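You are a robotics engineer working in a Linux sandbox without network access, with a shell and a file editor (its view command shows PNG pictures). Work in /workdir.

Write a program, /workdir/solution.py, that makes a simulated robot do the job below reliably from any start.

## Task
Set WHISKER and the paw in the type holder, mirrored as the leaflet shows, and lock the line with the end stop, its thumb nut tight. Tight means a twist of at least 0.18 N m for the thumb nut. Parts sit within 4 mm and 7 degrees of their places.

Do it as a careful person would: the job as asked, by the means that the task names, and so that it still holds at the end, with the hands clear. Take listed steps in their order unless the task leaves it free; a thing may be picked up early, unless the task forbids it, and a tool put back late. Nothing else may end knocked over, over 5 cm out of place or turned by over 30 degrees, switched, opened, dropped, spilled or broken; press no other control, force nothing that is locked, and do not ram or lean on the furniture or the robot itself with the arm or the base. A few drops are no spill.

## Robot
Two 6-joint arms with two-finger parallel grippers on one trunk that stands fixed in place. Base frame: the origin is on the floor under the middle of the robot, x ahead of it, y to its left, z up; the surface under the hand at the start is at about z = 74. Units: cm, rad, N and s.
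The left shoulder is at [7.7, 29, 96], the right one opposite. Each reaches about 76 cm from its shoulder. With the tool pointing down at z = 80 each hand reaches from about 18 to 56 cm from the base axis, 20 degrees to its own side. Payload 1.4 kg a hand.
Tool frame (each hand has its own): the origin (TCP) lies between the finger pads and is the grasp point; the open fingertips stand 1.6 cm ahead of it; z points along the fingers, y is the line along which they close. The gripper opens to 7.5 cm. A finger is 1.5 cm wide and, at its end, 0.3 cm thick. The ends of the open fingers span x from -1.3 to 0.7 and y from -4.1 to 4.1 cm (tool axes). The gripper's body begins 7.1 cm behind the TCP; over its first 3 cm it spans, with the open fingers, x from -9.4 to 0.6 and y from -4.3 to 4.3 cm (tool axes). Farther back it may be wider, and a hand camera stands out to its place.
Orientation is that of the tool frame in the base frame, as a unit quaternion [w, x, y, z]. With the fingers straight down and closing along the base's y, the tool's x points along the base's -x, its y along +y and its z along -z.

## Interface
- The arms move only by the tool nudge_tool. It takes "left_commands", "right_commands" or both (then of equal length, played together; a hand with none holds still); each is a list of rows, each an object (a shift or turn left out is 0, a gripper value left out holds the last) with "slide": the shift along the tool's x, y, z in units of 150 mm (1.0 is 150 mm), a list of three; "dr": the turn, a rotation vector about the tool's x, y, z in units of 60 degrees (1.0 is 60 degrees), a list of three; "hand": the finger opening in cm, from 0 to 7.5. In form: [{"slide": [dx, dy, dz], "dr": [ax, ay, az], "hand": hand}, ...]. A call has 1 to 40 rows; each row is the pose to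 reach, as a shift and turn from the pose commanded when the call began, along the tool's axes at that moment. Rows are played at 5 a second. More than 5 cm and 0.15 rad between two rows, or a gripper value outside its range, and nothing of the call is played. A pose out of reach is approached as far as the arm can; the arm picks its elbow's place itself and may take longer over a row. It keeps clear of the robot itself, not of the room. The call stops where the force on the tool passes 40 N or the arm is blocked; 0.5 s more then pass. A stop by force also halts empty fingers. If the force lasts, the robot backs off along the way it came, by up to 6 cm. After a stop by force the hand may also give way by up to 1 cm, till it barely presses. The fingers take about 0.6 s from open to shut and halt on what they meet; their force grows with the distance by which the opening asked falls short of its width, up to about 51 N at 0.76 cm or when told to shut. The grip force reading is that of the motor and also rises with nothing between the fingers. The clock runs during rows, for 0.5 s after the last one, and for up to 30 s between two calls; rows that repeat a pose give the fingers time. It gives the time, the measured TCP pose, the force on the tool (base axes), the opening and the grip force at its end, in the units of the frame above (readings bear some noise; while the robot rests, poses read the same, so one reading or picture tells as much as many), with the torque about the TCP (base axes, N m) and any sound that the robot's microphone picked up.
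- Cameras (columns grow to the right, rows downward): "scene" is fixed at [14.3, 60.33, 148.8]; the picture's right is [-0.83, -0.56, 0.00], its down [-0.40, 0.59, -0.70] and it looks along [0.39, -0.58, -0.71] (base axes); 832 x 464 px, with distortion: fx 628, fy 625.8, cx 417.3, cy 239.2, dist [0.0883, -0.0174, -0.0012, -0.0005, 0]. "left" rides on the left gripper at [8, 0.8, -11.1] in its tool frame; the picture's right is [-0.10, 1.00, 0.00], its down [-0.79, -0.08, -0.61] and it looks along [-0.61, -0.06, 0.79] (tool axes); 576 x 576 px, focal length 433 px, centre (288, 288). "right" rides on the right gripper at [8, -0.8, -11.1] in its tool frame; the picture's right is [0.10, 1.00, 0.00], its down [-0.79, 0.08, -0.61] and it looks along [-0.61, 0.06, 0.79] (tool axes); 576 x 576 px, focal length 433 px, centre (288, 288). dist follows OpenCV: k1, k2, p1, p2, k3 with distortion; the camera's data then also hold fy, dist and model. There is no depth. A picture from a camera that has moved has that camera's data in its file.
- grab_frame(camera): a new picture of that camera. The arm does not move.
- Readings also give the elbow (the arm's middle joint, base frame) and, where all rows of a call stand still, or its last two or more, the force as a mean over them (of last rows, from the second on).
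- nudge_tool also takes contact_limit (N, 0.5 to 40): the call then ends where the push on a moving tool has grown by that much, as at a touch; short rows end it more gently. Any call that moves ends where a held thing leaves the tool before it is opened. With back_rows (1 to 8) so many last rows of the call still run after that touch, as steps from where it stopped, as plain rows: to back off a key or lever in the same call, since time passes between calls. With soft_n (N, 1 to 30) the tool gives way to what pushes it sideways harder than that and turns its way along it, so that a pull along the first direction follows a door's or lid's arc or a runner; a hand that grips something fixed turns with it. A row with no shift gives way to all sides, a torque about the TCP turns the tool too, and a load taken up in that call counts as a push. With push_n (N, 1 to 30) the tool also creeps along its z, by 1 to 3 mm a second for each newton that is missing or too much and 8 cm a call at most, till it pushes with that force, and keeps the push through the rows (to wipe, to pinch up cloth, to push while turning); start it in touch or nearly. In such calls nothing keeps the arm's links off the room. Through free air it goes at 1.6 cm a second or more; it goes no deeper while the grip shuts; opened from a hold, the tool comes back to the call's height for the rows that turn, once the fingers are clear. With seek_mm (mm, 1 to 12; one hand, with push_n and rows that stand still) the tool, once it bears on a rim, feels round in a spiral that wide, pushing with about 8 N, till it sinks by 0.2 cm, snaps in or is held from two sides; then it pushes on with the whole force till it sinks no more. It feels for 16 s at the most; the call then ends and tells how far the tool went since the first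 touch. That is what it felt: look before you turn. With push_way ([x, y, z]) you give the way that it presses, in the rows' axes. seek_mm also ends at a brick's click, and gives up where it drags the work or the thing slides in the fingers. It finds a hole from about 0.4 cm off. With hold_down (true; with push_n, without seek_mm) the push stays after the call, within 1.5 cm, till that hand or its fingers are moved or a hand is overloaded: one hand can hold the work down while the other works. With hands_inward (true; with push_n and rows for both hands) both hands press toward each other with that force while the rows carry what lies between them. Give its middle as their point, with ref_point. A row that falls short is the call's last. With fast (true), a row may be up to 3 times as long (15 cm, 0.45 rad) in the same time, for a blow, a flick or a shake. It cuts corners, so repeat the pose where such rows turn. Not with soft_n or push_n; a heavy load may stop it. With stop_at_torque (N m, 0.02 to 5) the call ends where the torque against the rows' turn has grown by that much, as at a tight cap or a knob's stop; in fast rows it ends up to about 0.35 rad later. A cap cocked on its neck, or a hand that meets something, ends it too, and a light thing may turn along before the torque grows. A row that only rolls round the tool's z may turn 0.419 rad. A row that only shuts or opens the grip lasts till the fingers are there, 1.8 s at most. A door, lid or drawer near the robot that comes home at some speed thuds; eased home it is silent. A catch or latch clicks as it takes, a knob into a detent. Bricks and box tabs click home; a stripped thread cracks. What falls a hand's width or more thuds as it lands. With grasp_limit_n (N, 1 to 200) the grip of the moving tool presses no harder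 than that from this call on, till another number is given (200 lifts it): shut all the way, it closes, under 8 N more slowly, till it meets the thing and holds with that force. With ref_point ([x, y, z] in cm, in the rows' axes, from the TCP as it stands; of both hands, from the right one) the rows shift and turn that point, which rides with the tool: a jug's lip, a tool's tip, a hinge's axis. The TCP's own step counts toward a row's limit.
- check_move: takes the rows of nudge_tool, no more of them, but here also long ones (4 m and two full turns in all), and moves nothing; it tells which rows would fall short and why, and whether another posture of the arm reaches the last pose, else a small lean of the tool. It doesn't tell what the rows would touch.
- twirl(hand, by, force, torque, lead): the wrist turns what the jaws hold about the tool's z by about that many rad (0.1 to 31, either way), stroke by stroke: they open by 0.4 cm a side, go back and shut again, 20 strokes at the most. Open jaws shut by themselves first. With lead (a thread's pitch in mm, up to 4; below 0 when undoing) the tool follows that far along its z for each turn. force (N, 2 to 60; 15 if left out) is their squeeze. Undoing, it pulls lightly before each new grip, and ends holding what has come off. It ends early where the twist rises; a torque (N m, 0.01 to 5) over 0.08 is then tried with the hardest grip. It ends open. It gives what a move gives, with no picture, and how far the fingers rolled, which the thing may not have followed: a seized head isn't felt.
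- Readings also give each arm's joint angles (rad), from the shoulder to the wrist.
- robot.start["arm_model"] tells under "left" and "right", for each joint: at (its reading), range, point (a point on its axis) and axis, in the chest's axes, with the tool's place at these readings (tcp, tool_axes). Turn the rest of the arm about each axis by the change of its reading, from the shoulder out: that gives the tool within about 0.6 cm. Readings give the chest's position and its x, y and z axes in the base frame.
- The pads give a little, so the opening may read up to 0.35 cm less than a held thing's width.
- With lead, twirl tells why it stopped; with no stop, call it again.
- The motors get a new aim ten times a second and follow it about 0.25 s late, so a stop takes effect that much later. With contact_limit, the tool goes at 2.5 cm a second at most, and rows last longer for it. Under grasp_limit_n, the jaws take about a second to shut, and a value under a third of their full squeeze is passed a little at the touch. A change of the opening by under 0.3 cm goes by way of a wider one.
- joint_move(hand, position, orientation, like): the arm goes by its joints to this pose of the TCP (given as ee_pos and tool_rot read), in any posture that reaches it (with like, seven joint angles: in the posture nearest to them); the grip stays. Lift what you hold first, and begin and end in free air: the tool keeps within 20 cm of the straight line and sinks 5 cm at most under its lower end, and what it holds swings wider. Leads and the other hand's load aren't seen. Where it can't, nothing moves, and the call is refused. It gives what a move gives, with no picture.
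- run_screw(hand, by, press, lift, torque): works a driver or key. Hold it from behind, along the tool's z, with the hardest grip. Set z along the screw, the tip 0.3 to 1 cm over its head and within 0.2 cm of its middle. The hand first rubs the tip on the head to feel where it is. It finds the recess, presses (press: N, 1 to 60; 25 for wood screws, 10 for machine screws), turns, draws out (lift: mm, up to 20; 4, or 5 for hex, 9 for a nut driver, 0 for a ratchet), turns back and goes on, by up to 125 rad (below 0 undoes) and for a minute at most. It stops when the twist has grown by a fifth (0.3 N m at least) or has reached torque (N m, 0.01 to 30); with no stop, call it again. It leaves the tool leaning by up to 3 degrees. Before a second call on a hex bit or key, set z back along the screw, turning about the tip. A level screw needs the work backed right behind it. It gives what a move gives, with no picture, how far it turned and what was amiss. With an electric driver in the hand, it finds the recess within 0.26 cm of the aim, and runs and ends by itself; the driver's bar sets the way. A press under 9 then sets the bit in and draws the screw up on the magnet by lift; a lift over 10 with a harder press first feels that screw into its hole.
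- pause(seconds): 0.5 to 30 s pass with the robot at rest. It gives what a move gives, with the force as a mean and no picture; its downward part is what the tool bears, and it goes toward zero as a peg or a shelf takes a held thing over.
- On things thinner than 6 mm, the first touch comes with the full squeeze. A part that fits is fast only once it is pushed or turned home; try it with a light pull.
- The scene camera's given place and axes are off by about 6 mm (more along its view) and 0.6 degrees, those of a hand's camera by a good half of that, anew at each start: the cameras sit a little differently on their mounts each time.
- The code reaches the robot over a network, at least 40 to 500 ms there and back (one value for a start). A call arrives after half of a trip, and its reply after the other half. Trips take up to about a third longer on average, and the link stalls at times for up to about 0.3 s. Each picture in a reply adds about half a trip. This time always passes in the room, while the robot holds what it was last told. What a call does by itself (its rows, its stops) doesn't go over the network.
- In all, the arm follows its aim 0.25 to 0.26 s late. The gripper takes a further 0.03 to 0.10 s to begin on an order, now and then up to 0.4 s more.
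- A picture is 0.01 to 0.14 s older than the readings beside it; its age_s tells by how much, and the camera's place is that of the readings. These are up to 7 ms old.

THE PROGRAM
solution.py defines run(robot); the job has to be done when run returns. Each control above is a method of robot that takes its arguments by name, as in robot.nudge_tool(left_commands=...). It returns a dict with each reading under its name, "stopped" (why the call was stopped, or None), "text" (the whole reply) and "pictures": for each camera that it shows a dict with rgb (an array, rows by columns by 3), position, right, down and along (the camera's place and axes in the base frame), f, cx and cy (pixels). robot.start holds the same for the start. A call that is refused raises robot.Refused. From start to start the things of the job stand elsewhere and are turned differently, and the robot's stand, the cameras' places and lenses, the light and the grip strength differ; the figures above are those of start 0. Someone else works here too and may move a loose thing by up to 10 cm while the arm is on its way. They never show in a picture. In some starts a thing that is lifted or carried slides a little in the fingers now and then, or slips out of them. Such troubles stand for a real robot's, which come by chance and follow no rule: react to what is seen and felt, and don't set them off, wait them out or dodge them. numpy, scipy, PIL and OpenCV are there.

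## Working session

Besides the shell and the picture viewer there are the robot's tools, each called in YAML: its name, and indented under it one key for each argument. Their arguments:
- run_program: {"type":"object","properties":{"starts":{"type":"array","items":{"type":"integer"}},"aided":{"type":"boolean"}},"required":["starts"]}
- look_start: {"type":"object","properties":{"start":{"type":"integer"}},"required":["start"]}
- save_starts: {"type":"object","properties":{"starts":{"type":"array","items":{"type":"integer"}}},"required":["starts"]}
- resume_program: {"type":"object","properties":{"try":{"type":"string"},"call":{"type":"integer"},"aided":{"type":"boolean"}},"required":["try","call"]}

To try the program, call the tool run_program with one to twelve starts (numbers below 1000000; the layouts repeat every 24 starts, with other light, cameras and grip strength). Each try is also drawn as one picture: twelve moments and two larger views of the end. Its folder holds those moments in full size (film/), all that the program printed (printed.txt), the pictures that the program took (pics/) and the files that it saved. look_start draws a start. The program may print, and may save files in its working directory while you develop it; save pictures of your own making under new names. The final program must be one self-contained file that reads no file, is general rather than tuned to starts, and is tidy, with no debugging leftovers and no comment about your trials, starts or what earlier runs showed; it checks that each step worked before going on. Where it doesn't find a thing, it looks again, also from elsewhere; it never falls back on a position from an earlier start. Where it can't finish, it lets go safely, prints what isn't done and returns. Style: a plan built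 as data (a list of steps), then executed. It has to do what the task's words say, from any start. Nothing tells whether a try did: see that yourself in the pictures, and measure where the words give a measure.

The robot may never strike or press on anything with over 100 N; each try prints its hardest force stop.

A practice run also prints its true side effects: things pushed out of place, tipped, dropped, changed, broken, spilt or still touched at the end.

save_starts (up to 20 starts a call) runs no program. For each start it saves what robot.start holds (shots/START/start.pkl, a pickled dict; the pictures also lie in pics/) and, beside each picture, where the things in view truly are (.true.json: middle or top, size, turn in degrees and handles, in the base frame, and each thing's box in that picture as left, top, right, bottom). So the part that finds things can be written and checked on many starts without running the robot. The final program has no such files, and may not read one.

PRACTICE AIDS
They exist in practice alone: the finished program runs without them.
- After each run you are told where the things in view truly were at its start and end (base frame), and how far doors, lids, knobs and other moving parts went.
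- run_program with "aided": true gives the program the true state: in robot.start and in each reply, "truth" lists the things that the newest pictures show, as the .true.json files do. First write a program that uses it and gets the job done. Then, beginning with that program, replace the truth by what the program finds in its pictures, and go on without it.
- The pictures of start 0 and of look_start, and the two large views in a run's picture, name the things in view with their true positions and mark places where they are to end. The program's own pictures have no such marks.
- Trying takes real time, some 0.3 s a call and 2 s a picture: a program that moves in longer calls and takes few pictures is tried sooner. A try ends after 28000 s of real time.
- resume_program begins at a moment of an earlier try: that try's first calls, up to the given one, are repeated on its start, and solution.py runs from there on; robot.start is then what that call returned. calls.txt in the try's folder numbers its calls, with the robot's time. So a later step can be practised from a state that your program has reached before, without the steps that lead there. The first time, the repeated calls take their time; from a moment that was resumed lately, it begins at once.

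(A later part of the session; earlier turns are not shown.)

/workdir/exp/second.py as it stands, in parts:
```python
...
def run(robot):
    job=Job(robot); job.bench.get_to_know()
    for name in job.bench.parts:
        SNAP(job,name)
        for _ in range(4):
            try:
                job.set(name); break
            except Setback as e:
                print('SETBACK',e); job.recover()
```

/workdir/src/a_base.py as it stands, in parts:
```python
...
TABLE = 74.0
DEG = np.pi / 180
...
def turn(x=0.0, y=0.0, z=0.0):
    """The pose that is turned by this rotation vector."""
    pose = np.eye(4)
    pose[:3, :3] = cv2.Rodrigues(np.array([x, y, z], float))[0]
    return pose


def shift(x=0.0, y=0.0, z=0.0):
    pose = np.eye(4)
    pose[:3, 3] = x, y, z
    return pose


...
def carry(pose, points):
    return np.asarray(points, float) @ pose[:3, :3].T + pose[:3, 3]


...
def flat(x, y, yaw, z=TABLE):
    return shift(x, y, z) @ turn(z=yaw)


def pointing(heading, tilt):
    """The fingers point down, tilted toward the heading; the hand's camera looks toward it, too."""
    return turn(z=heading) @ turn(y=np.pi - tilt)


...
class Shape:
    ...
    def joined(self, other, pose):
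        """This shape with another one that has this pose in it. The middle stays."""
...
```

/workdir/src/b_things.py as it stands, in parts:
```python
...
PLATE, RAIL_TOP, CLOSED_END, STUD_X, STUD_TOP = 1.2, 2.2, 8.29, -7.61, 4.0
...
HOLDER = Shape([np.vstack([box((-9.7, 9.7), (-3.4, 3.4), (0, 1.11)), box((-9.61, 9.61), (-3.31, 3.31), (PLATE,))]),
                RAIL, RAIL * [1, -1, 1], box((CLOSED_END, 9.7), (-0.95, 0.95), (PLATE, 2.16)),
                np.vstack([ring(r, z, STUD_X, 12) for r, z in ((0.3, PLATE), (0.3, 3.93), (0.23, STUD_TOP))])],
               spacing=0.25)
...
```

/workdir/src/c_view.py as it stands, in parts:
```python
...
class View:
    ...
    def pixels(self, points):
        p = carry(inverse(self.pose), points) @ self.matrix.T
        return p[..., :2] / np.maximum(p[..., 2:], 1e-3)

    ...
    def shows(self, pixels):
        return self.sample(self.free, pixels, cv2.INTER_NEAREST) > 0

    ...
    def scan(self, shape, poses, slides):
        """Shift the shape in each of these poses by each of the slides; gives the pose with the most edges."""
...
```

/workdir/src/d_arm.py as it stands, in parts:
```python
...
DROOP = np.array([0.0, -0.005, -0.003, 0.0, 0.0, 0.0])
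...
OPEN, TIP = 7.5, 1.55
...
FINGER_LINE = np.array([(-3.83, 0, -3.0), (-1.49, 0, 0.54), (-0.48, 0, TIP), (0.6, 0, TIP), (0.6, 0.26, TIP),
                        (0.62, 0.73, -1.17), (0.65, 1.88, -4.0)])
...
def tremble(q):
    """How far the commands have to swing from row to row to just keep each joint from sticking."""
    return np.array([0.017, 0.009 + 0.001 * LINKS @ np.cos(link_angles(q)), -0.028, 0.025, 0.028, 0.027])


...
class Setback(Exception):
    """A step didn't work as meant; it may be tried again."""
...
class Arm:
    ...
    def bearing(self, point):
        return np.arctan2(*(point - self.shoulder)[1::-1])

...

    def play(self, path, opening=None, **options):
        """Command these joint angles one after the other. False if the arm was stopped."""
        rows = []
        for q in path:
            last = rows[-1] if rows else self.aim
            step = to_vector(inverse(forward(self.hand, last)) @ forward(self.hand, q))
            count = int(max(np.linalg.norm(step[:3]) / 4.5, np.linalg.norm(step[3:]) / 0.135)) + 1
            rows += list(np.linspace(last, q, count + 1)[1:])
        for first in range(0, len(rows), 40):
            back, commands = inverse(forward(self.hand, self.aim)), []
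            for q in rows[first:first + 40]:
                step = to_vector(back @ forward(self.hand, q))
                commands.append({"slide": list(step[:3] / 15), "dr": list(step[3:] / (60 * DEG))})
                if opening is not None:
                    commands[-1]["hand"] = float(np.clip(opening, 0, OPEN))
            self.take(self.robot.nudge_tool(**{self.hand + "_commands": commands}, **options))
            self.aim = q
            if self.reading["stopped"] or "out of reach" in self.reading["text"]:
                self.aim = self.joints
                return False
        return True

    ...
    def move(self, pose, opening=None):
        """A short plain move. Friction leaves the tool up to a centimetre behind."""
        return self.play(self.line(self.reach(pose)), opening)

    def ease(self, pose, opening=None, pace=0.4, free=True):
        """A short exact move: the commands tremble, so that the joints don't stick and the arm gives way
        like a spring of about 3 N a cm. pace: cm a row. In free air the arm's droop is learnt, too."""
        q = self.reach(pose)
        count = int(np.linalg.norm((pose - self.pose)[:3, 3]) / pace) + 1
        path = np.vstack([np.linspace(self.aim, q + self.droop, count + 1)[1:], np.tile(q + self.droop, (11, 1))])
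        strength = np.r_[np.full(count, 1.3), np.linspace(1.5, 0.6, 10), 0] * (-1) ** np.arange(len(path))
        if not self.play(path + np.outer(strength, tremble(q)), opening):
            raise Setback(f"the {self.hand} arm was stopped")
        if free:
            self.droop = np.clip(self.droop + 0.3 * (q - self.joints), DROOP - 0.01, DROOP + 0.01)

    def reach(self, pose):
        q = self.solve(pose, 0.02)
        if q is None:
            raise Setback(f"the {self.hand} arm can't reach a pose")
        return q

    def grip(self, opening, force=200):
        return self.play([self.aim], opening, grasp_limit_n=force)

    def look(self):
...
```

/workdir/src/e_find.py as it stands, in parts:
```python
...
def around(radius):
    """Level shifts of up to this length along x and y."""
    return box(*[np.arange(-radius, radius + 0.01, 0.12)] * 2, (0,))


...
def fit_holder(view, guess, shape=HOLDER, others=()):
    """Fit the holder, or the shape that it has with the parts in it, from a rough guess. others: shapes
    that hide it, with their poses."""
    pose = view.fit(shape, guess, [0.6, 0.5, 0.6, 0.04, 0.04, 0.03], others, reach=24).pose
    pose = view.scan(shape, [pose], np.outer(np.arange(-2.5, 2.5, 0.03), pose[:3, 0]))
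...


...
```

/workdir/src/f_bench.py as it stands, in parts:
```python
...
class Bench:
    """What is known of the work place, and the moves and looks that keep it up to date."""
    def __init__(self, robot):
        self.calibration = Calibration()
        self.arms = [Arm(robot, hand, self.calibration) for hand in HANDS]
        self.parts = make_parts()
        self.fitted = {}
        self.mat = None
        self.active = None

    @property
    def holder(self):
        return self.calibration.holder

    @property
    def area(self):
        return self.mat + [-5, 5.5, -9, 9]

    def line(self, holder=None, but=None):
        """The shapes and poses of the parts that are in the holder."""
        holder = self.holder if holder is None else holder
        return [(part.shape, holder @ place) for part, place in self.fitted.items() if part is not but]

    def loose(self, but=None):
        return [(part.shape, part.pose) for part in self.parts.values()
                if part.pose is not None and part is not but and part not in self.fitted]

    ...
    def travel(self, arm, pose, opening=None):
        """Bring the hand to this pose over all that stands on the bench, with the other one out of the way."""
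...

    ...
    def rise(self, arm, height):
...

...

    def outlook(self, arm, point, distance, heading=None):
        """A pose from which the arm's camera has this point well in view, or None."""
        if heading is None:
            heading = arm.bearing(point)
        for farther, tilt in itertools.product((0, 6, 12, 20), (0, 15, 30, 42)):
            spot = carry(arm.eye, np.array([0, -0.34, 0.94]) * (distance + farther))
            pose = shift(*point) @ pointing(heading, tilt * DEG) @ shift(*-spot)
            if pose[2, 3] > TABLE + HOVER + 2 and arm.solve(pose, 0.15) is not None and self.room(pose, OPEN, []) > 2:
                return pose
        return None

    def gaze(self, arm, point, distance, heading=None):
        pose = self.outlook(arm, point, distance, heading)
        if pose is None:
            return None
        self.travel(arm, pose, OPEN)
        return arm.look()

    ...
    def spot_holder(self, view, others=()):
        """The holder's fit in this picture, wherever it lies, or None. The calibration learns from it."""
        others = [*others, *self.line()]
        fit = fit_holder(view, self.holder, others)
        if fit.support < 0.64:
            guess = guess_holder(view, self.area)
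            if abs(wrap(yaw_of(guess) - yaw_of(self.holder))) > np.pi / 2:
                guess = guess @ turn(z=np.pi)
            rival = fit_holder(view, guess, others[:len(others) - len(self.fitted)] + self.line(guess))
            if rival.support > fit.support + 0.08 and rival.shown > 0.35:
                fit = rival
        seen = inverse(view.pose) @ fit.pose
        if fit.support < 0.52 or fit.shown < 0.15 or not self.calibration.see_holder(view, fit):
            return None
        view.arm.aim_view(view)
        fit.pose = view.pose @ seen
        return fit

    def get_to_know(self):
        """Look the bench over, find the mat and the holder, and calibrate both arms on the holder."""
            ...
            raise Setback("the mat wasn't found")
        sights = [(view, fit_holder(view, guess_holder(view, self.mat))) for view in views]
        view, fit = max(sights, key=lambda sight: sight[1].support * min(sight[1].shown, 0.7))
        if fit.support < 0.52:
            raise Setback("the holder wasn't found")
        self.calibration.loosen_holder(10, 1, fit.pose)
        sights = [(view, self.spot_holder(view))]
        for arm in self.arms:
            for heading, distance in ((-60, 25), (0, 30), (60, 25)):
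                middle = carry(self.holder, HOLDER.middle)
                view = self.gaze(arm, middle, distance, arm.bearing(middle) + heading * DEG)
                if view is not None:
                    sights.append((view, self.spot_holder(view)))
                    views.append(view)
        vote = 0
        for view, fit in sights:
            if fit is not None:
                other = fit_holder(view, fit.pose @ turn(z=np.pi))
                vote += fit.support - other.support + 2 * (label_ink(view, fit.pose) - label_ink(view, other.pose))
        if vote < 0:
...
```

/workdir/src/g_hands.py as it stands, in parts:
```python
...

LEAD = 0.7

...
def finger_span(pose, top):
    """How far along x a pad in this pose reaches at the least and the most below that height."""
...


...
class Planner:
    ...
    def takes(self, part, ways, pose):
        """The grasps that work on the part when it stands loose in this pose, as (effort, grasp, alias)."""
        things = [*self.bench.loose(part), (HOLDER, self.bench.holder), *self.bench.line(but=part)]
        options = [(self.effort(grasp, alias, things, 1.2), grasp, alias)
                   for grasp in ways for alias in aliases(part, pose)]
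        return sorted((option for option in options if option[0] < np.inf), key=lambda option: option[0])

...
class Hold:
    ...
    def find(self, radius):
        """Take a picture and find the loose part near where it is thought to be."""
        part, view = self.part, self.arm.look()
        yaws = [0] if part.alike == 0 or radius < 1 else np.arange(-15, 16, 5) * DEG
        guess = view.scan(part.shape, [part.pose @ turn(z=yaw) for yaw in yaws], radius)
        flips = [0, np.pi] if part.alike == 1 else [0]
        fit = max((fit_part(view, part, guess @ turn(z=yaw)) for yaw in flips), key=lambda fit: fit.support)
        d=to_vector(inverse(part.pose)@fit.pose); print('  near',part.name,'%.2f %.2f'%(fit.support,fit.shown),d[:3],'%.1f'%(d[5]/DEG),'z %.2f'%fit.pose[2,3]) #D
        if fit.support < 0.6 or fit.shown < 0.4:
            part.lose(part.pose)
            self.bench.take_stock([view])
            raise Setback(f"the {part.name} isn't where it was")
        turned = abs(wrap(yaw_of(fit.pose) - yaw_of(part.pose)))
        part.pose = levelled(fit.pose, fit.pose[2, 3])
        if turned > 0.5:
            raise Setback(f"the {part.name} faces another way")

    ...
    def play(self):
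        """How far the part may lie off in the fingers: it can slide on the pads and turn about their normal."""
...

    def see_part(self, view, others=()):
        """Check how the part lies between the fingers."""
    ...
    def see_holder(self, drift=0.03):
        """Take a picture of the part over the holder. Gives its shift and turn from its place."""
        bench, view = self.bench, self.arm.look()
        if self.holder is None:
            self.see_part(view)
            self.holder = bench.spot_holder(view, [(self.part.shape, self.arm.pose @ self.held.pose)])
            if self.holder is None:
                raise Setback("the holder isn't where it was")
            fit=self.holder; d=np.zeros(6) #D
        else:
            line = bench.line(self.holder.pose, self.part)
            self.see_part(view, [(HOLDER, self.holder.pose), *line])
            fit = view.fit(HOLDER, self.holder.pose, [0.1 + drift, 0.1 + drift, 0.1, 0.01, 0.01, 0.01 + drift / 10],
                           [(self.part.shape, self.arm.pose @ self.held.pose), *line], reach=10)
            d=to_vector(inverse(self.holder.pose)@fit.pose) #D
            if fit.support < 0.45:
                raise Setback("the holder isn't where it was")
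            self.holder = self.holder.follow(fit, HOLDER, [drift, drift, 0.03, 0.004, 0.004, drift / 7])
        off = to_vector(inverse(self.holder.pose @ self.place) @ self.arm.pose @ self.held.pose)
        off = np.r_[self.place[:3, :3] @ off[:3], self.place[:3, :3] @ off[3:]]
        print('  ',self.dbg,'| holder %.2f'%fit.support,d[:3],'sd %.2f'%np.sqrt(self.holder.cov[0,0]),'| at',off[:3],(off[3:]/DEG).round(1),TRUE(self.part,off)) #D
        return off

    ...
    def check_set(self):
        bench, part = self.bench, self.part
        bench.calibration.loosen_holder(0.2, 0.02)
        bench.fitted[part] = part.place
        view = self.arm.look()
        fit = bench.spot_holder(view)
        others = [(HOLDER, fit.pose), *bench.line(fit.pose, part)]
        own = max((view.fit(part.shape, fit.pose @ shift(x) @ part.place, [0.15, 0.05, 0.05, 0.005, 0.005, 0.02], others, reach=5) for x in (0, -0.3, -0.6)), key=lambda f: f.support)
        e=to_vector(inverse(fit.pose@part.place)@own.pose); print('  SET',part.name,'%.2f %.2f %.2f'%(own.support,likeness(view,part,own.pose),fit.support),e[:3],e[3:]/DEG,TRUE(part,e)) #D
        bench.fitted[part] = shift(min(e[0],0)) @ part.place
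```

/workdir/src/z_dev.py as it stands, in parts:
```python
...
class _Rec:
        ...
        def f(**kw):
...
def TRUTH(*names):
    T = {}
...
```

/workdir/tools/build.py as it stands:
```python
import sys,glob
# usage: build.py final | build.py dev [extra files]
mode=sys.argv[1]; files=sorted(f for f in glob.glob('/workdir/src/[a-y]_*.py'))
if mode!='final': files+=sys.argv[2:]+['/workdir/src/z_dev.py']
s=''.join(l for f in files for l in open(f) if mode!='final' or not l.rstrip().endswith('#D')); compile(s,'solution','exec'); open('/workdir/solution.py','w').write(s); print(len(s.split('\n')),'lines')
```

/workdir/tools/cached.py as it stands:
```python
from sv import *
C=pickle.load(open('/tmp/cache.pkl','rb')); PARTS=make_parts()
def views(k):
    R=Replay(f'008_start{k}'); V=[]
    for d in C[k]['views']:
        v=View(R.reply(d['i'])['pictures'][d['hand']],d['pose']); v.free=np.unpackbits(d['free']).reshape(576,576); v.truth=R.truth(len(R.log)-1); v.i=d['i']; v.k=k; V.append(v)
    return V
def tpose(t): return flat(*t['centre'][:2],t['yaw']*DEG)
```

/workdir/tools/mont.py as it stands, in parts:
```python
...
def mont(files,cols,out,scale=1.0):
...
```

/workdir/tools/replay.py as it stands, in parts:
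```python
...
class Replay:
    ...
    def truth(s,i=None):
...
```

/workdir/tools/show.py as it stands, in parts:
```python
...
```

```bash
cd /workdir && python3 - <<'E'
s=open('src/d_arm.py').read()
s=s.replace('''            count = int(max(np.linalg.norm(step[:3]) / 4.5, np.linalg.norm(step[3:]) / 0.135)) + 1
''','''            count = int(max(np.linalg.norm(step[:3]) / 4.5, np.linalg.norm(step[3:]) / 0.135) / (1 + 2 * fast)) + 1
''').replace("def play(self, path, opening=None, **options):","def play(self, path, opening=None, fast=False, **options):").replace('''commands}, **options))''','''commands}, fast=fast, **options))''')
a=s.index("    def ease("); b=s.index("    def reach(")
s=s[:a]+'''    def ease(self, pose, opening=None, pace=0.4, free=True):
        """A short exact move. pace: cm a row. In free air the arm's droop is learnt, too."""
        q = self.reach(pose)
        count = int(np.linalg.norm((pose - self.pose)[:3, 3]) / pace) + 1
        self.glide(np.linspace(self.aim - self.droop, q, count + 1)[1:], opening, 1.6 if free else 1.35)
        if free:
            self.droop = np.clip(self.droop + 0.3 * (q - self.joints), DROOP - 0.01, DROOP + 0.01)

    def glide(self, path, opening=None, vigour=1.35):
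        """Follow these readings with trembling commands: the joints don't stick, and the arm gives way
        like a spring of about 3 N a cm."""
        strength = vigour * np.r_[np.ones(len(path) + 5), 0.8, 0.55, 0]
        path = np.vstack([path, np.tile(path[-1], (8, 1))])
        swing = strength * (-1) ** np.arange(len(path))[::-1]
        if not self.play([q + self.droop + k * tremble(q) for q, k in zip(path, swing)], opening, fast=True):
            raise Setback(f"the {self.hand} arm was stopped")

'''+s[b:]
open('src/d_arm.py','w').write(s)

s=open('src/f_bench.py').read()
a=s.index("    def line(self"); b=s.index("    def loose(")
s=s[:a]+'''    @property
    def landmark(self):
        """The shape of the holder with the parts that are in it."""
        shape = HOLDER
        for part, place in self.fitted.items():
            shape = shape.joined(part.shape, place)
        return shape

'''+s[b:]
s=s.replace('''        others = [*others, *self.line()]
        fit = fit_holder(view, self.holder, others)
''','''        fit = fit_holder(view, self.holder, self.landmark, others)
''').replace("rival = fit_holder(view, guess, others[:len(others) - len(self.fitted)] + self.line(guess))","rival = fit_holder(view, guess, self.landmark, others)")
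s=s.replace('''    def outlook(self, arm, point, distance, heading=None):''','''    def outlook(self, arm, point, distance, heading=None, tilts=(0, 15, 30, 42)):''').replace("itertools.product((0, 6, 12, 20), (0, 15, 30, 42))","itertools.product((0, 6, 12, 20), tilts)")
s=s.replace('''    def gaze(self, arm, point, distance, heading=None):
        pose = self.outlook(arm, point, distance, heading)
''','''    def gaze(self, arm, *wishes):
        pose = self.outlook(arm, *wishes)
''')
s=s.replace('''            for heading, distance in ((-60, 25), (0, 30), (60, 25)):
                middle = carry(self.holder, HOLDER.middle)
                view = self.gaze(arm, middle, distance, arm.bearing(middle) + heading * DEG)
''','''            for heading, distance, *tilts in ((-60, 25), (0, 30), (0, 24, (33,)), (60, 25)):
                middle = carry(self.holder, HOLDER.middle)
                view = self.gaze(arm, middle, distance, arm.bearing(middle) + heading * DEG, *tilts)
''')
open('src/f_bench.py','w').write(s)

s=open('src/g_hands.py').read()
s=s.replace("[*self.bench.loose(part), (HOLDER, self.bench.holder), *self.bench.line(but=part)]","[*self.bench.loose(part), (self.bench.landmark, self.bench.holder)]")
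s=s.replace("LEAD = 0.7","LEAD = 1.0")
s=s.replace('''            line = bench.line(self.holder.pose, self.part)
            self.see_part(view, [(HOLDER, self.holder.pose), *line])
            fit = view.fit(HOLDER, self.holder.pose, [0.1 + drift, 0.1 + drift, 0.1, 0.01, 0.01, 0.01 + drift / 10],
                           [(self.part.shape, self.arm.pose @ self.held.pose), *line], reach=10)
''','''            shape = bench.landmark
            self.see_part(view, [(shape, self.holder.pose)])
            fit = view.fit(shape, self.holder.pose, [0.1 + drift, 0.1 + drift, 0.1, 0.01, 0.01, 0.01 + drift / 10],
                           [(self.part.shape, self.arm.pose @ self.held.pose)], reach=14)
''')
s=s.replace('''        bench.fitted[part] = part.place
        view = self.arm.look()
        fit = bench.spot_holder(view)
        others = [(HOLDER, fit.pose), *bench.line(fit.pose, part)]
''','''        view = self.arm.look()
        fit = bench.spot_holder(view, [(part.shape, bench.holder @ part.place)])
        others = [(bench.landmark, fit.pose)]
''')
open('src/g_hands.py','w').write(s)
s=open('src/e_find.py').read()
s=s.replace("view.scan(part.shape, [part.pose @ turn(z=yaw) for yaw in yaws], radius)","X")
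open('src/e_find.py','w').write(s)
s=open('src/g_hands.py').read()
s=s.replace("for yaw in yaws], radius)","for yaw in yaws], around(radius))")
open('src/g_hands.py','w').write(s)
E
cat > exp/drag.py <<'E'

def stud_pose(arm,xy,tilt):
    pose=pointing(0,tilt); pose=shift(z=2.7-carry(pose,FINGER_LINE)[:,2].min())@pose
    pose=shift(-np.mean(finger_span(pose,3.6)))@pose
    return flat(*xy,arm.bearing(np.r_[xy,0]))@pose
def run(robot):
    bench=Bench(robot); bench.get_to_know(); arm=bench.arms[0]; tilt=30*DEG
    s=carry(bench.holder,[STUD_X,0,0])[:2]
    bench.travel(arm,shift(z=4)@stud_pose(arm,s,tilt),OPEN); f=bench.spot_holder(arm.look()); print(f.support,f.shown)
    s=carry(f.pose,[STUD_X,0,0]); dz=s[2]-TABLE; s=s[:2]; print(s,dz,TRUTH('type holder'))
    arm.ease(shift(z=dz)@stud_pose(arm,s,tilt),3.0,pace=0.8); arm.look(); arm.grip(0,8); print(arm.opening); arm.look(); print(TRUTH('type holder'))
    for goal in ([44,9.5],[40,10.5],[36,11],[32,11],[31,8],[34,8]):
        n=int(np.linalg.norm(goal-s)/0.7)+1
        arm.glide([arm.reach(shift(z=dz)@stud_pose(arm,p,tilt)) for p in np.linspace(s,goal,n+1)[1:]]); s=np.array(goal,float); arm.look()
        (c,y),=TRUTH('type holder').values(); print(goal,'true stud',carry(flat(*c[:2],y*DEG),[STUD_X,0,0]),c,y,'miss',(arm.pose-shift(z=dz)@stud_pose(arm,s,tilt))[:3,3],arm.opening)
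    arm.grip(3.0); bench.rise(arm,6); arm.look(); print(TRUTH('type holder'))
E
python3 tools/build.py dev exp/drag.py
```

```text
1383 lines
```

run_program:
  starts: [3]
  aided: true

```text
start 3: the program ran to its end; ended at 110 s after 53 calls; force stops 0; side effects: none; picture: runs/018_start3/film.png
truly, at the start (base frame, cm): type holder middle [42.6, 3.1, 76.0], turned -136.0 degrees; brass w type middle [36.1, 18.4, 75.1], turned -100.0 degrees; brass h type middle [32.2, 21.6, 75.1], turned -84.0 degrees; brass i type middle [54.4, 2.5, 75.1], turned -155.0 degrees; brass s type middle [50.9, -12.8, 75.1], turned -14.0 degrees; brass k type middle [47.7, 20.6, 75.1], turned 51.0 degrees; brass e type middle [30.4, -4.2, 75.1], turned -119.0 degrees; brass r type middle [36.2, -18.1, 75.1], turned 11.0 degrees; brass paw type middle [26.9, 1.2, 75.1], turned 78.0 degrees; end stop middle [44.4, -19.6, 74.7], turned -47.0 degrees; thumb nut middle [36.7, -11.2, 74.8], turned 30.0 degrees; order box right front ear middle [33.0, -42.7, 74.1], turned to -0.0 degrees (shut 90.0, open 0.0); order box right side middle [33.0, -53.9, 74.1], turned to 0.0 degrees (shut 90.0, open 0.0); collar middle [30.3, -27.8, 74.8], turned 110.0 degrees; order box front wall middle [44.8, -42.7, 74.1], turned to -0.0 degrees (shut 90.0, open 0.0); order box wall top middle [44.8, -39.8, 74.1], turned to -0.0 degrees (shut 90.0, open 0.0)
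truly, at the end (base frame, cm): type holder middle [33.0, 2.7, 76.0], turned -72.0 degrees; brass i type middle [54.4, 2.5, 75.1], turned -155.0 degrees; brass s type middle [50.9, -12.8, 75.1], turned -14.0 degrees; brass k type middle [47.7, 20.6, 75.1], turned 51.0 degrees; brass e type middle [30.4, -4.2, 75.1], turned -119.0 degrees; brass r type middle [36.2, -18.1, 75.1], turned 11.0 degrees; brass paw type middle [26.9, 1.2, 75.1], turned 78.0 degrees; end stop middle [44.4, -19.6, 74.7], turned -47.0 degrees; thumb nut middle [36.7, -11.2, 74.8], turned 30.0 degrees; order box right front ear middle [33.0, -42.7, 74.1], turned to -0.0 degrees (shut 90.0, open 0.0); collar middle [30.3, -27.8, 74.8], turned 110.0 degrees; black leather ring middle [39.8, 34.0, 74.6], turned -90.0 degrees; order box right side middle [33.0, -53.9, 74.1], turned to 0.0 degrees (shut 90.0, open 0.0); steel pommel middle [47.3, 33.5, 74.6], turned -90.0 degrees; purse middle [38.1, -27.8, 74.9], turned -86.0 degrees; order box wall top middle [44.8, -39.8, 74.1], turned to -0.0 degrees (shut 90.0, open 0.0)
truly, parts that move: order box right front ear turns from 90 (shut) to 0 (open) degrees: -0 at the start, -0 to -0 on the way, -0 at the end; order box right side turns from 90 (shut) to 0 (open) degrees: 0 at the start, 0 to 0 on the way, 0 at the end; order box front wall turns from 90 (shut) to 0 (open) degrees: -0 at the start, -0 to -0 on the way, -0 at the end; order box wall top turns from 90 (shut) to 0 (open) degrees: -0 at the start, -0 to -0 on the way, -0 at the end; order box inner wall turns from 90 (shut) to 0 (open) degrees: -0 at the start, -0 to -0 on the way, -0 at the end
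vote -2.51 mat [ 26.25  59.75 -18.    27.  ] missing []
0.7800717353820801 0.6544715447154471
[49.19  8.45] -0.32200131834058254 {'type holder': ([42.6, 3.1, 76.0], -136.0)}
0.53
{'type holder': ([42.6, 3.1, 76.0], -136.0)}
[44, 9.5] true stud [44.32 10.42 74.  ] [40.4, 3.9, 76.0] -121.0 miss [1.11 0.82 0.14] 0.56
[40, 10.5] true stud [40.1  11.52 74.  ] [38.0, 4.2, 76.0] -106.0 miss [0.95 0.8  0.07] 0.56
[36, 11] true stud [35.83 11.91 74.  ] [35.7, 4.3, 76.0] -91.0 miss [0.67 0.77 0.02] 0.56
[32, 11] true stud [31.79 11.71 74.  ] [33.5, 4.3, 76.0] -77.0 miss [ 0.53  0.53 -0.  ] 0.56
[31, 8] true stud [30.65  9.94 74.  ] [33.0, 2.7, 76.0] -72.0 miss [ 0.47  1.56 -0.08] 0.59
[34, 8] true stud [30.65  9.94 74.  ] [33.0, 2.7, 76.0] -72.0 miss [-2.11  1.64 -0.11] 0.53
{'type holder': ([33.0, 2.7, 76.0], -72.0)}
```

```bash
cd /workdir && sed -e 's/for name in job.bench.parts:/for name in ("end stop","thumb nut"):/' exp/second.py > exp/third.py && python3 tools/build.py dev exp/third.py
```

```text
1422 lines
```

run_program:
  starts: [21]
  aided: true

```text
start 21: the program ran to its end; ended at 214 s after 114 calls; force stops 0; side effects: type nut is still touched; picture: runs/019_start21/film.png
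truly, at the start (base frame, cm): type holder middle [38.4, 5.7, 76.0], turned 86.0 degrees; brass w type middle [34.5, 26.0, 75.1], turned -138.0 degrees; brass h type middle [28.1, 30.1, 75.1], turned 163.0 degrees; brass i type middle [47.0, -0.1, 75.1], turned -28.0 degrees; brass s type middle [48.4, 10.2, 75.1], turned 89.0 degrees; brass k type middle [28.3, 1.3, 75.1], turned 82.0 degrees; brass e type middle [51.3, -4.1, 75.1], turned -80.0 degrees; brass r type middle [42.5, 20.0, 75.1], turned -58.0 degrees; brass paw type middle [28.8, 17.8, 75.1], turned 66.0 degrees; end stop middle [53.6, 16.9, 74.7], turned 2.0 degrees; thumb nut middle [42.0, -15.8, 74.8], turned 135.0 degrees; black leather ring middle [39.8, 34.0, 74.6], turned -90.0 degrees; steel pommel middle [47.3, 33.5, 74.6], turned -90.0 degrees; red leather ring middle [39.8, 40.5, 74.6], turned -90.0 degrees; collar middle [30.3, -27.8, 74.8], turned 110.0 degrees; brown leather ring middle [47.3, 40.5, 74.6], turned -90.0 degrees
truly, at the end (base frame, cm): type holder middle [38.4, 5.7, 76.0], turned 86.0 degrees; brass w type middle [34.5, 26.0, 75.1], turned -138.0 degrees; brass h type middle [28.1, 30.1, 75.1], turned 163.0 degrees; brass i type middle [47.0, -0.1, 75.1], turned -28.0 degrees; brass s type middle [48.4, 10.2, 75.1], turned 89.0 degrees; brass k type middle [28.3, 1.3, 75.1], turned 82.0 degrees; brass e type middle [51.3, -4.1, 75.1], turned -80.0 degrees; brass r type middle [42.5, 20.0, 75.1], turned -58.0 degrees; brass paw type middle [28.8, 17.8, 75.1], turned 66.0 degrees; end stop middle [38.0, -1.2, 75.9], turned 86.0 degrees; thumb nut middle [37.7, -2.3, 79.7], turned -168.0 degrees; black leather ring middle [32.3, 40.5, 74.6], turned -90.0 degrees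; purse middle [38.1, -27.8, 74.9], turned -86.0 degrees; beige leather ring middle [33.8, 47.0, 74.6], turned -90.0 degrees; collar middle [30.3, -27.8, 74.8], turned 110.0 degrees; key case middle [45.4, -27.8, 74.9], turned -95.0 degrees
truly, parts that move: order box wall top turns from 90 (shut) to 0 (open) degrees: -0 at the start, -0 to -0 on the way, -0 at the end; order box front wall turns from 90 (shut) to 0 (open) degrees: -0 at the start, -0 to -0 on the way, -0 at the end; order box inner wall turns from 90 (shut) to 0 (open) degrees: -0 at the start, -0 to -0 on the way, -0 at the end
63 [-0.03 -0.02 -0.04] 0.6 | holder 0.81 [ 0.05 -0.04  0.04] sd 0.06 | at [-0.07  0.2   4.27] [0.4 0.1 0.2] | err [0.14 0.09 0.17]
   hold 0.81 0.63 [-0.02  0.   -0.03] 0.4 | holder 0.79 [0.06 0.02 0.06] sd 0.05 | at [-0.03  0.21  2.83] [0.2 0.2 0.1] | err [ 0.1  -0.    0.23]
   hold 0.85 0.63 [-0.01 -0.01 -0.01] 0.2 | holder 0.78 [ 0.09 -0.02  0.02] sd 0.05 | at [0.06 0.13 3.48] [ 0.4  0.2 -0.2] | err [0.18 0.02 0.18]
   hold 0.82 0.63 [-0.01  0.   -0.02] 0.2 | holder 0.78 [-0.09 -0.01  0.03] sd 0.05 | at [-0.01  0.05  3.4 ] [ 0.2 -0.2 -0.1] | err [0.1  0.03 0.2 ]
   hold 0.85 0.63 [-0.01  0.   -0.02] 0.2 | holder 0.77 [ 0.01 -0.03  0.01] sd 0.05 | at [-0.04 -0.07  2.7 ] [-0.2  0.3  0. ] | err [0.05 0.11 0.1 ]
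   hold 0.87 0.63 [-0.02  0.01 -0.02] 0.2 | holder 0.79 [ 0.03 -0.04  0.01] sd 0.05 | at [0.1  0.08 2.18] [0.2 0.1 0.1] | err [0.1  0.15 0.18]
   hold 0.92 0.61 [ 0.01 -0.    0.02] 0.1 | holder 0.77 [-0.07  0.04  0.01] sd 0.05 | at [0.06 0.03 0.59] [0.1 0.2 0.2] | err [0.16 0.12 0.19]
   hold 0.91 0.57 [ 0.   -0.    0.01] 0.0 | holder 0.77 [-0.01 -0.05 -0.01] sd 0.05 | at [0.07 0.06 0.27] [ 0.1  0.1 -0. ] | err [0.07 0.13 0.17]
  SET end stop 0.90 0.88 0.74 [-0.01 -0.05  0.05] [-0.03  0.08 -0.03] | err [0.09 0.03 0.05]
@88 thumb nut t=172
route thumb nut 0.1 n 0 ('right', 'tilt 0', 'q 0', True)
  near thumb nut 0.73 1.00 [ 0.41 -0.03 -0.01] 0.0 z 73.99
  near thumb nut 0.00 1.00 [-0.04 -0.6   0.04] -0.0 z 74.03
SETBACK the thumb nut isn't where it was
route thumb nut 0.1 n 0 ('right', 'tilt 0', 'q 0', True)
  near thumb nut 0.72 1.00 [-0.08 -0.21 -0.12] 0.0 z 73.88
  near thumb nut 0.75 1.00 [0.15 0.04 0.08] 0.0 z 73.96
  down [ 0.   -0.04  0.15]
   hold 0.60 0.61 [ 0.08  0.03 -0.18] 0.2
   hold 0.62 0.61 [ 0.12  0.01 -0.16] 0.7 | holder 0.71 [0. 0. 0.] sd 0.03 | at [ 0.36 -0.4   3.46] [-1.4 -1.1 -1.7] | err [ 0.25 -0.08 -0.14]
   hold 0.69 0.61 [ 0.12  0.02 -0.15] 0.9 | holder 0.69 [-0.01 -0.09  0.02] sd 0.03 | at [-0.1   0.28  2.85] [ 0.3 -0.1  0.3] | err [ 0.34 -0.16 -0.15]
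   hold 0.60 0.61 [ 0.21  0.01 -0.25] 1.7 | holder 0.70 [-0.06 -0.03 -0.01] sd 0.02 | at [-0.07  0.18  2.95] [ 0.  -0.2  0.1] | err [ 0.36 -0.16 -0.25]
   hold 0.65 0.61 [ 0.14  0.   -0.17] 1.1 | holder 0.69 [-0.02 -0.02  0.02] sd 0.02 | at [ 0.13 -0.05  3.27] [-0.2 -0.3 -0.1] | err [ 0.35 -0.21 -0.23]
   hold 0.65 0.62 [ 0.26  0.05 -0.27] 2.5 | holder 0.67 [ 0.03  0.06 -0.  ] sd 0.02 | at [-0.06  0.07  1.98] [-0.3 -0.4 -0. ] | err [ 0.35 -0.07 -0.32]
@114 nut over stud t=214
```

```bash
cd /workdir && cut -c1-200 runs/019_start21/printed.txt
```

```text
vote 1.81 mat [ 26.25  59.25 -18.75  26.  ] missing []
@31 end stop t=54
route end stop 5.3 n 11 ('left', 'tilt 0', 'q -90', array([51.2 , 20.46]))
  near end stop 0.97 1.00 [-0.07 -0.29  0.17] -0.2 z 74.17
  near end stop 0.98 1.00 [-0.13  0.03  0.04] -0.4 z 74.21
  down [ 0.16  0.06 -0.05]
  down [-0.16 -0.17 -0.26]
  down [-0.27  0.03 -0.1 ]
   hold 0.94 0.67 [0.   0.06 0.17] 0.2
  put 0.6 [ 0.34 -0.05  0.33]
  near end stop 0.97 1.00 [-0.14  0.12  0.04] 0.2 z 74.38
route end stop 0.6 n 0 ('left', 'tilt 0', 'q -180', True)
  near end stop 0.97 1.00 [-0.3   0.22 -0.13] -0.1 z 74.24
  near end stop 0.91 1.00 [ 0.12 -0.12 -0.05] -0.0 z 74.19
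  down [-0.01  0.06  0.07]
   hold 0.90 0.62 [ 0.08  0.01 -0.04] 0.2
   hold 0.89 0.63 [ 0.    0.   -0.03] 1.2 | holder 0.79 [0. 0. 0.] sd 0.10 | at [ 0.36 -0.85  5.27] [-1.5  1.3  2.4] | err [0.1  0.11 0.17]
   hold 0.83 0.63 [-0.02  0.   -0.03] 0.7 | holder 0.78 [ 0.1  -0.07  0.07] sd 0.07 | at [-0.4  -0.34  4.46] [-0.1  0.8 -0.1] | err [0.08 0.07 0.16]
   hold 0.90 0.63 [-0.03 -0.02 -0.04] 0.6 | holder 0.81 [ 0.05 -0.04  0.04] sd 0.06 | at [-0.07  0.2   4.27] [0.4 0.1 0.2] | err [0.14 0.09 0.17]
   hold 0.81 0.63 [-0.02  0.   -0.03] 0.4 | holder 0.79 [0.06 0.02 0.06] sd 0.05 | at [-0.03  0.21  2.83] [0.2 0.2 0.1] | err [ 0.1  -0.    0.23]
   hold 0.85 0.63 [-0.01 -0.01 -0.01] 0.2 | holder 0.78 [ 0.09 -0.02  0.02] sd 0.05 | at [0.06 0.13 3.48] [ 0.4  0.2 -0.2] | err [0.18 0.02 0.18]
   hold 0.82 0.63 [-0.01  0.   -0.02] 0.2 | holder 0.78 [-0.09 -0.01  0.03] sd 0.05 | at [-0.01  0.05  3.4 ] [ 0.2 -0.2 -0.1] | err [0.1  0.03 0.2 ]
   hold 0.85 0.63 [-0.01  0.   -0.02] 0.2 | holder 0.77 [ 0.01 -0.03  0.01] sd 0.05 | at [-0.04 -0.07  2.7 ] [-0.2  0.3  0. ] | err [0.05 0.11 0.1 ]
   hold 0.87 0.63 [-0.02  0.01 -0.02] 0.2 | holder 0.79 [ 0.03 -0.04  0.01] sd 0.05 | at [0.1  0.08 2.18] [0.2 0.1 0.1] | err [0.1  0.15 0.18]
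   hold 0.92 0.61 [ 0.01 -0.    0.02] 0.1 | holder 0.77 [-0.07  0.04  0.01] sd 0.05 | at [0.06 0.03 0.59] [0.1 0.2 0.2] | err [0.16 0.12 0.19]
   hold 0.91 0.57 [ 0.   -0.    0.01] 0.0 | holder 0.77 [-0.01 -0.05 -0.01] sd 0.05 | at [0.07 0.06 0.27] [ 0.1  0.1 -0. ] | err [0.07 0.13 0.17]
  SET end stop 0.90 0.88 0.74 [-0.01 -0.05  0.05] [-0.03  0.08 -0.03] | err [0.09 0.03 0.05]
@88 thumb nut t=172
route thumb nut 0.1 n 0 ('right', 'tilt 0', 'q 0', True)
  near thumb nut 0.73 1.00 [ 0.41 -0.03 -0.01] 0.0 z 73.99
  near thumb nut 0.00 1.00 [-0.04 -0.6   0.04] -0.0 z 74.03
SETBACK the thumb nut isn't where it was
route thumb nut 0.1 n 0 ('right', 'tilt 0', 'q 0', True)
  near thumb nut 0.72 1.00 [-0.08 -0.21 -0.12] 0.0 z 73.88
  near thumb nut 0.75 1.00 [0.15 0.04 0.08] 0.0 z 73.96
  down [ 0.   -0.04  0.15]
   hold 0.60 0.61 [ 0.08  0.03 -0.18] 0.2
   hold 0.62 0.61 [ 0.12  0.01 -0.16] 0.7 | holder 0.71 [0. 0. 0.] sd 0.03 | at [ 0.36 -0.4   3.46] [-1.4 -1.1 -1.7] | err [ 0.25 -0.08 -0.14]
   hold 0.69 0.61 [ 0.12  0.02 -0.15] 0.9 | holder 0.69 [-0.01 -0.09  0.02] sd 0.03 | at [-0.1   0.28  2.85] [ 0.3 -0.1  0.3] | err [ 0.34 -0.16 -0.15]
   hold 0.60 0.61 [ 0.21  0.01 -0.25] 1.7 | holder 0.70 [-0.06 -0.03 -0.01] sd 0.02 | at [-0.07  0.18  2.95] [ 0.  -0.2  0.1] | err [ 0.36 -0.16 -0.25]
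   hold 0.65 0.61 [ 0.14  0.   -0.17] 1.1 | holder 0.69 [-0.02 -0.02  0.02] sd 0.02 | at [ 0.13 -0.05  3.27] [-0.2 -0.3 -0.1] | err [ 0.35 -0.21 -0.23]
   hold 0.65 0.62 [ 0.26  0.05 -0.27] 2.5 | holder 0.67 [ 0.03  0.06 -0.  ] sd 0.02 | at [-0.06  0.07  1.98] [-0.3 -0.4 -0. ] | err [ 0.35 -0.07 -0.32]
@114 nut over stud t=214
```

```bash
cd /workdir && python3 tools/rerun.py 019_start21 | tail -1; python3 tools/show.py 019_start21 93,97,104,114 170,110,390,370 4
```

```text
 114 115
```

View /workdir/view/a.png

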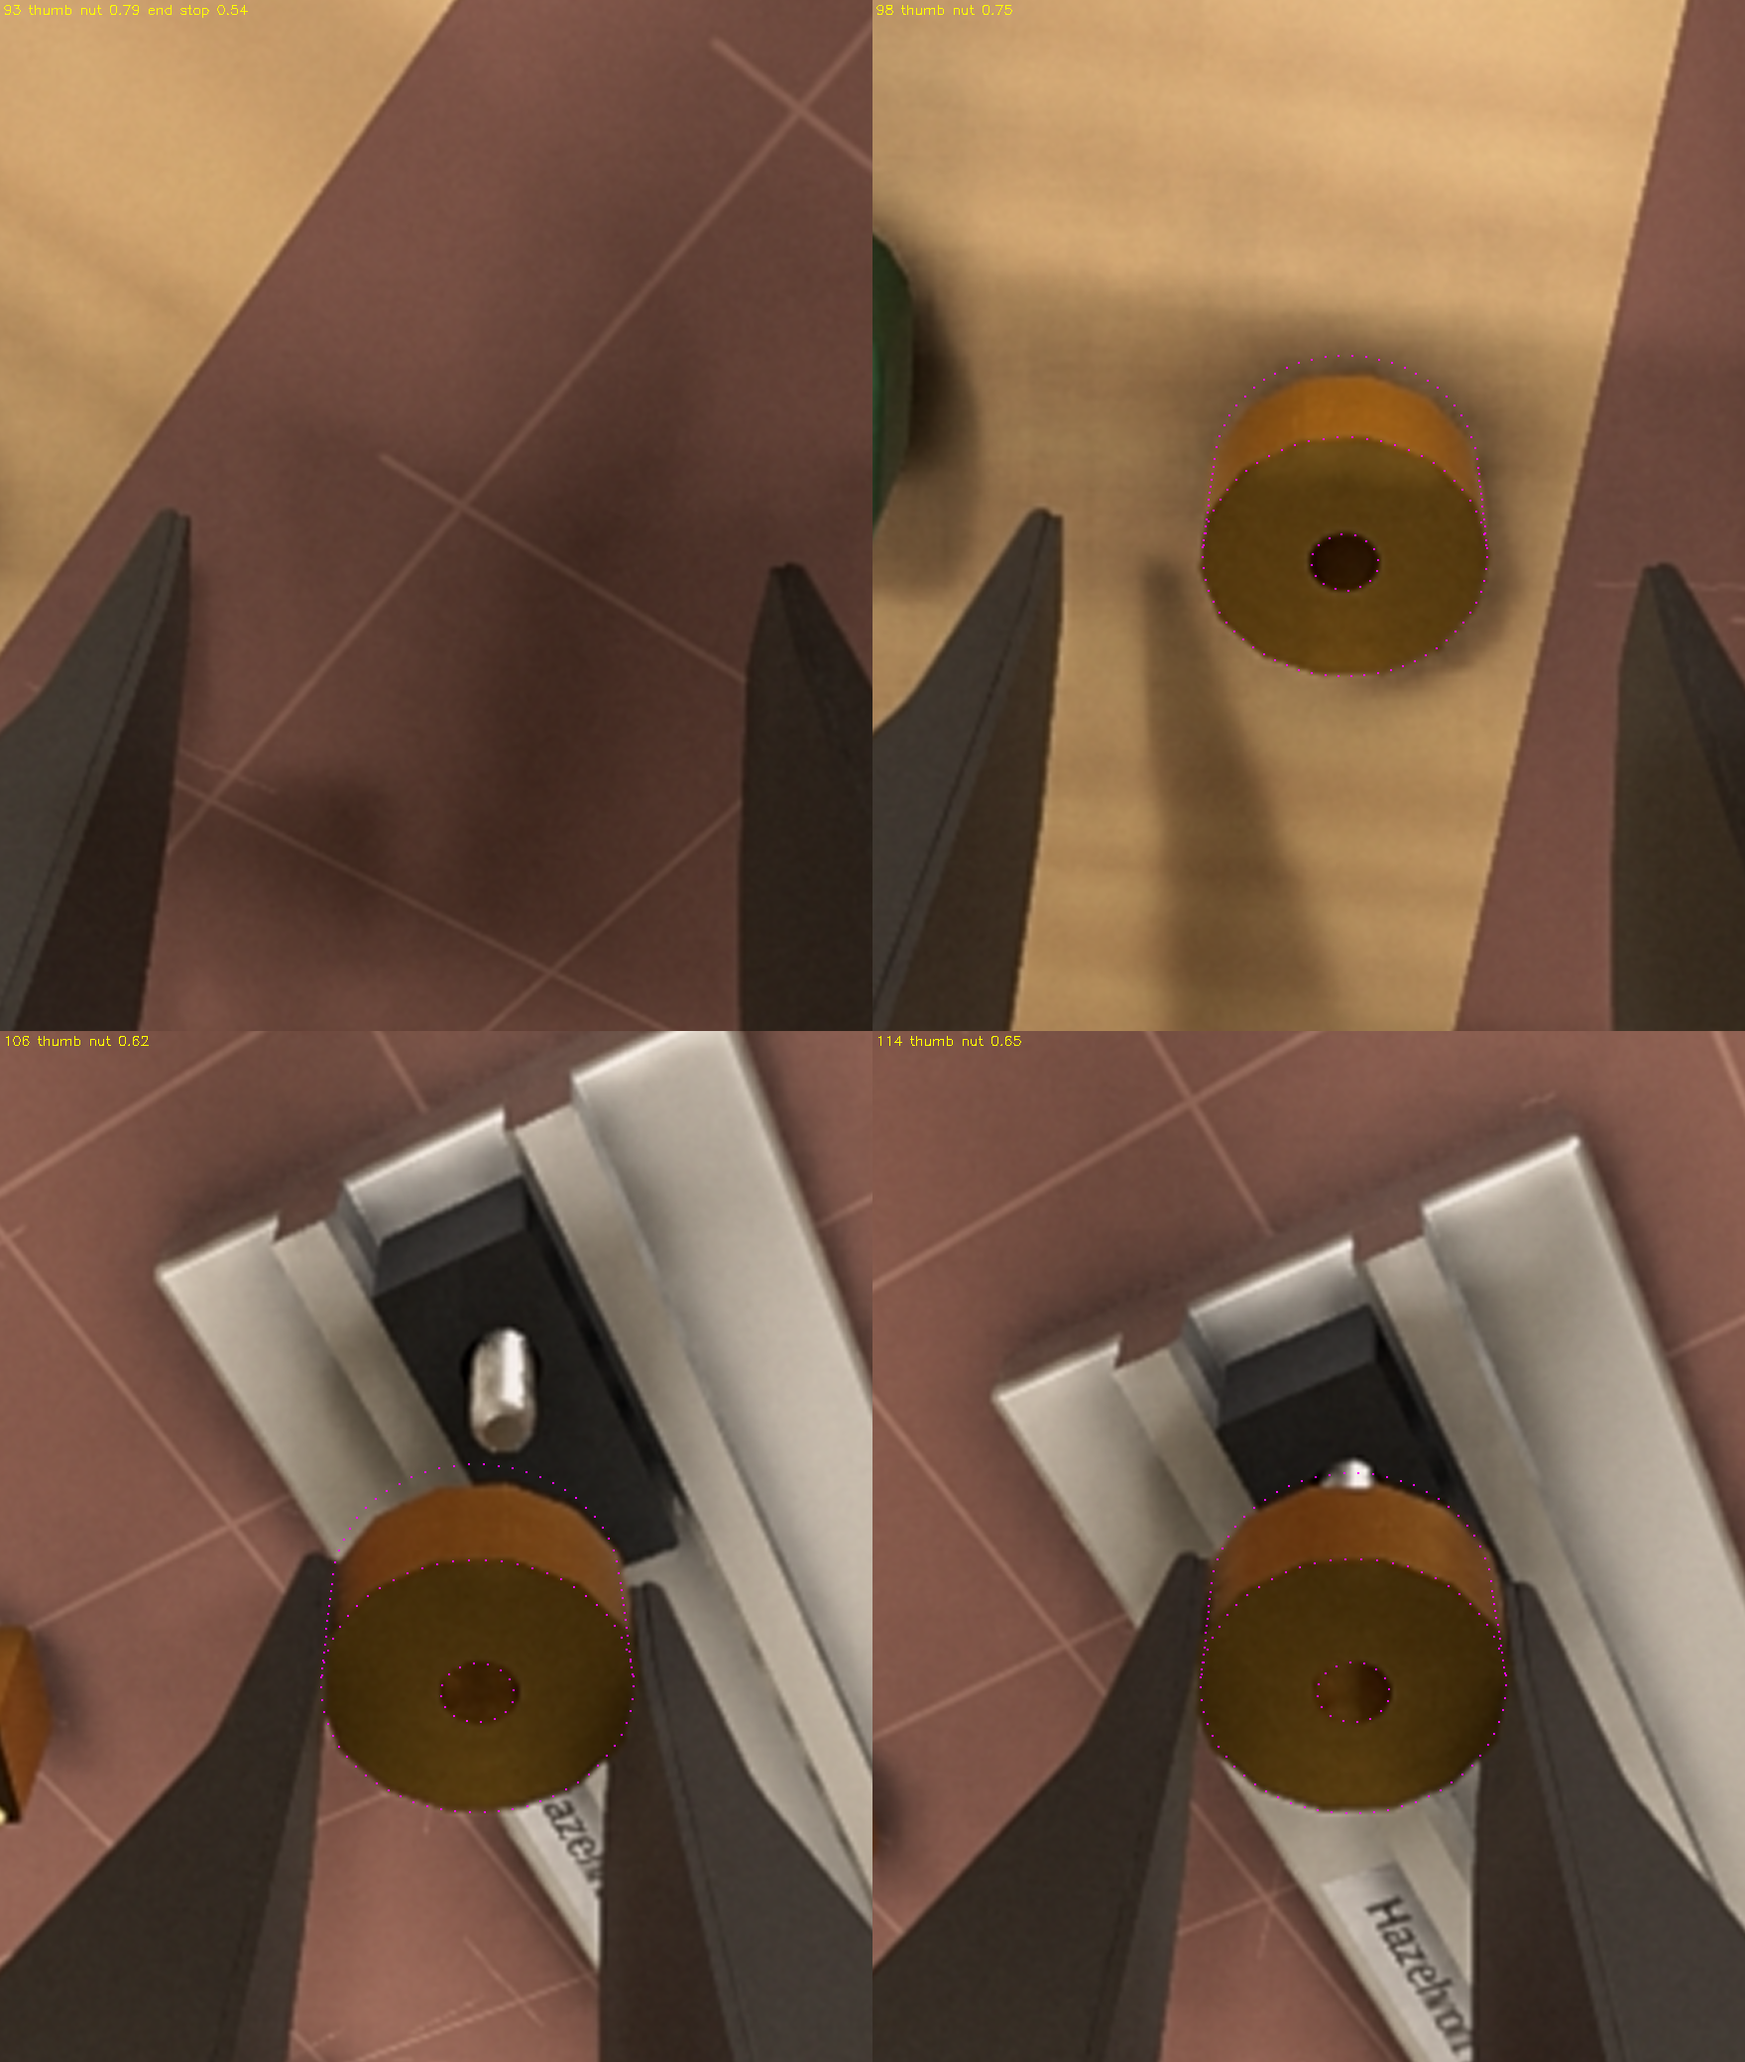

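```bash
cd /workdir && ls /tmp/cache.pkl && python3 - <<'E'
import sys; sys.path.insert(0,'/workdir/tools')
from cached import *
L=[]
for k in range(24,36):
    for v in views(k):
        t=v.truth.get('thumb nut')
        if not t: continue
        d=v.pose[:3,3]-t['centre']; px=v.pixels(np.array([t['centre']]))[0]
        if (px>30).all() and (px<546).all() and v.shows(px[None])[0]: L.append((np.degrees(np.arctan2(d[2],np.hypot(*d[:2]))),np.linalg.norm(d),k,v.i,px,v))
L=[l for l in L if l[1]<36]; L.sort(key=lambda l:l[0]+l[1]*0.7); ims=[]
for el,d,k,i,px,v in L[:8]:
    print(round(el),round(d),k,i); ims.append(cv2.resize(cv2.getRectSubPix(v.rgb[:,:,::-1].astype(np.uint8),(90,90),tuple(map(float,px))),None,fx=4,fy=4,interpolation=cv2.INTER_CUBIC))
mont(ims,4,'view/a.png')
E
```

```text
/tmp/cache.pkl
24 34 34 24
34 30 34 28
34 30 34 30
36 28 32 28
32 34 32 24
35 30 32 30
40 32 32 13
43 34 32 15
```

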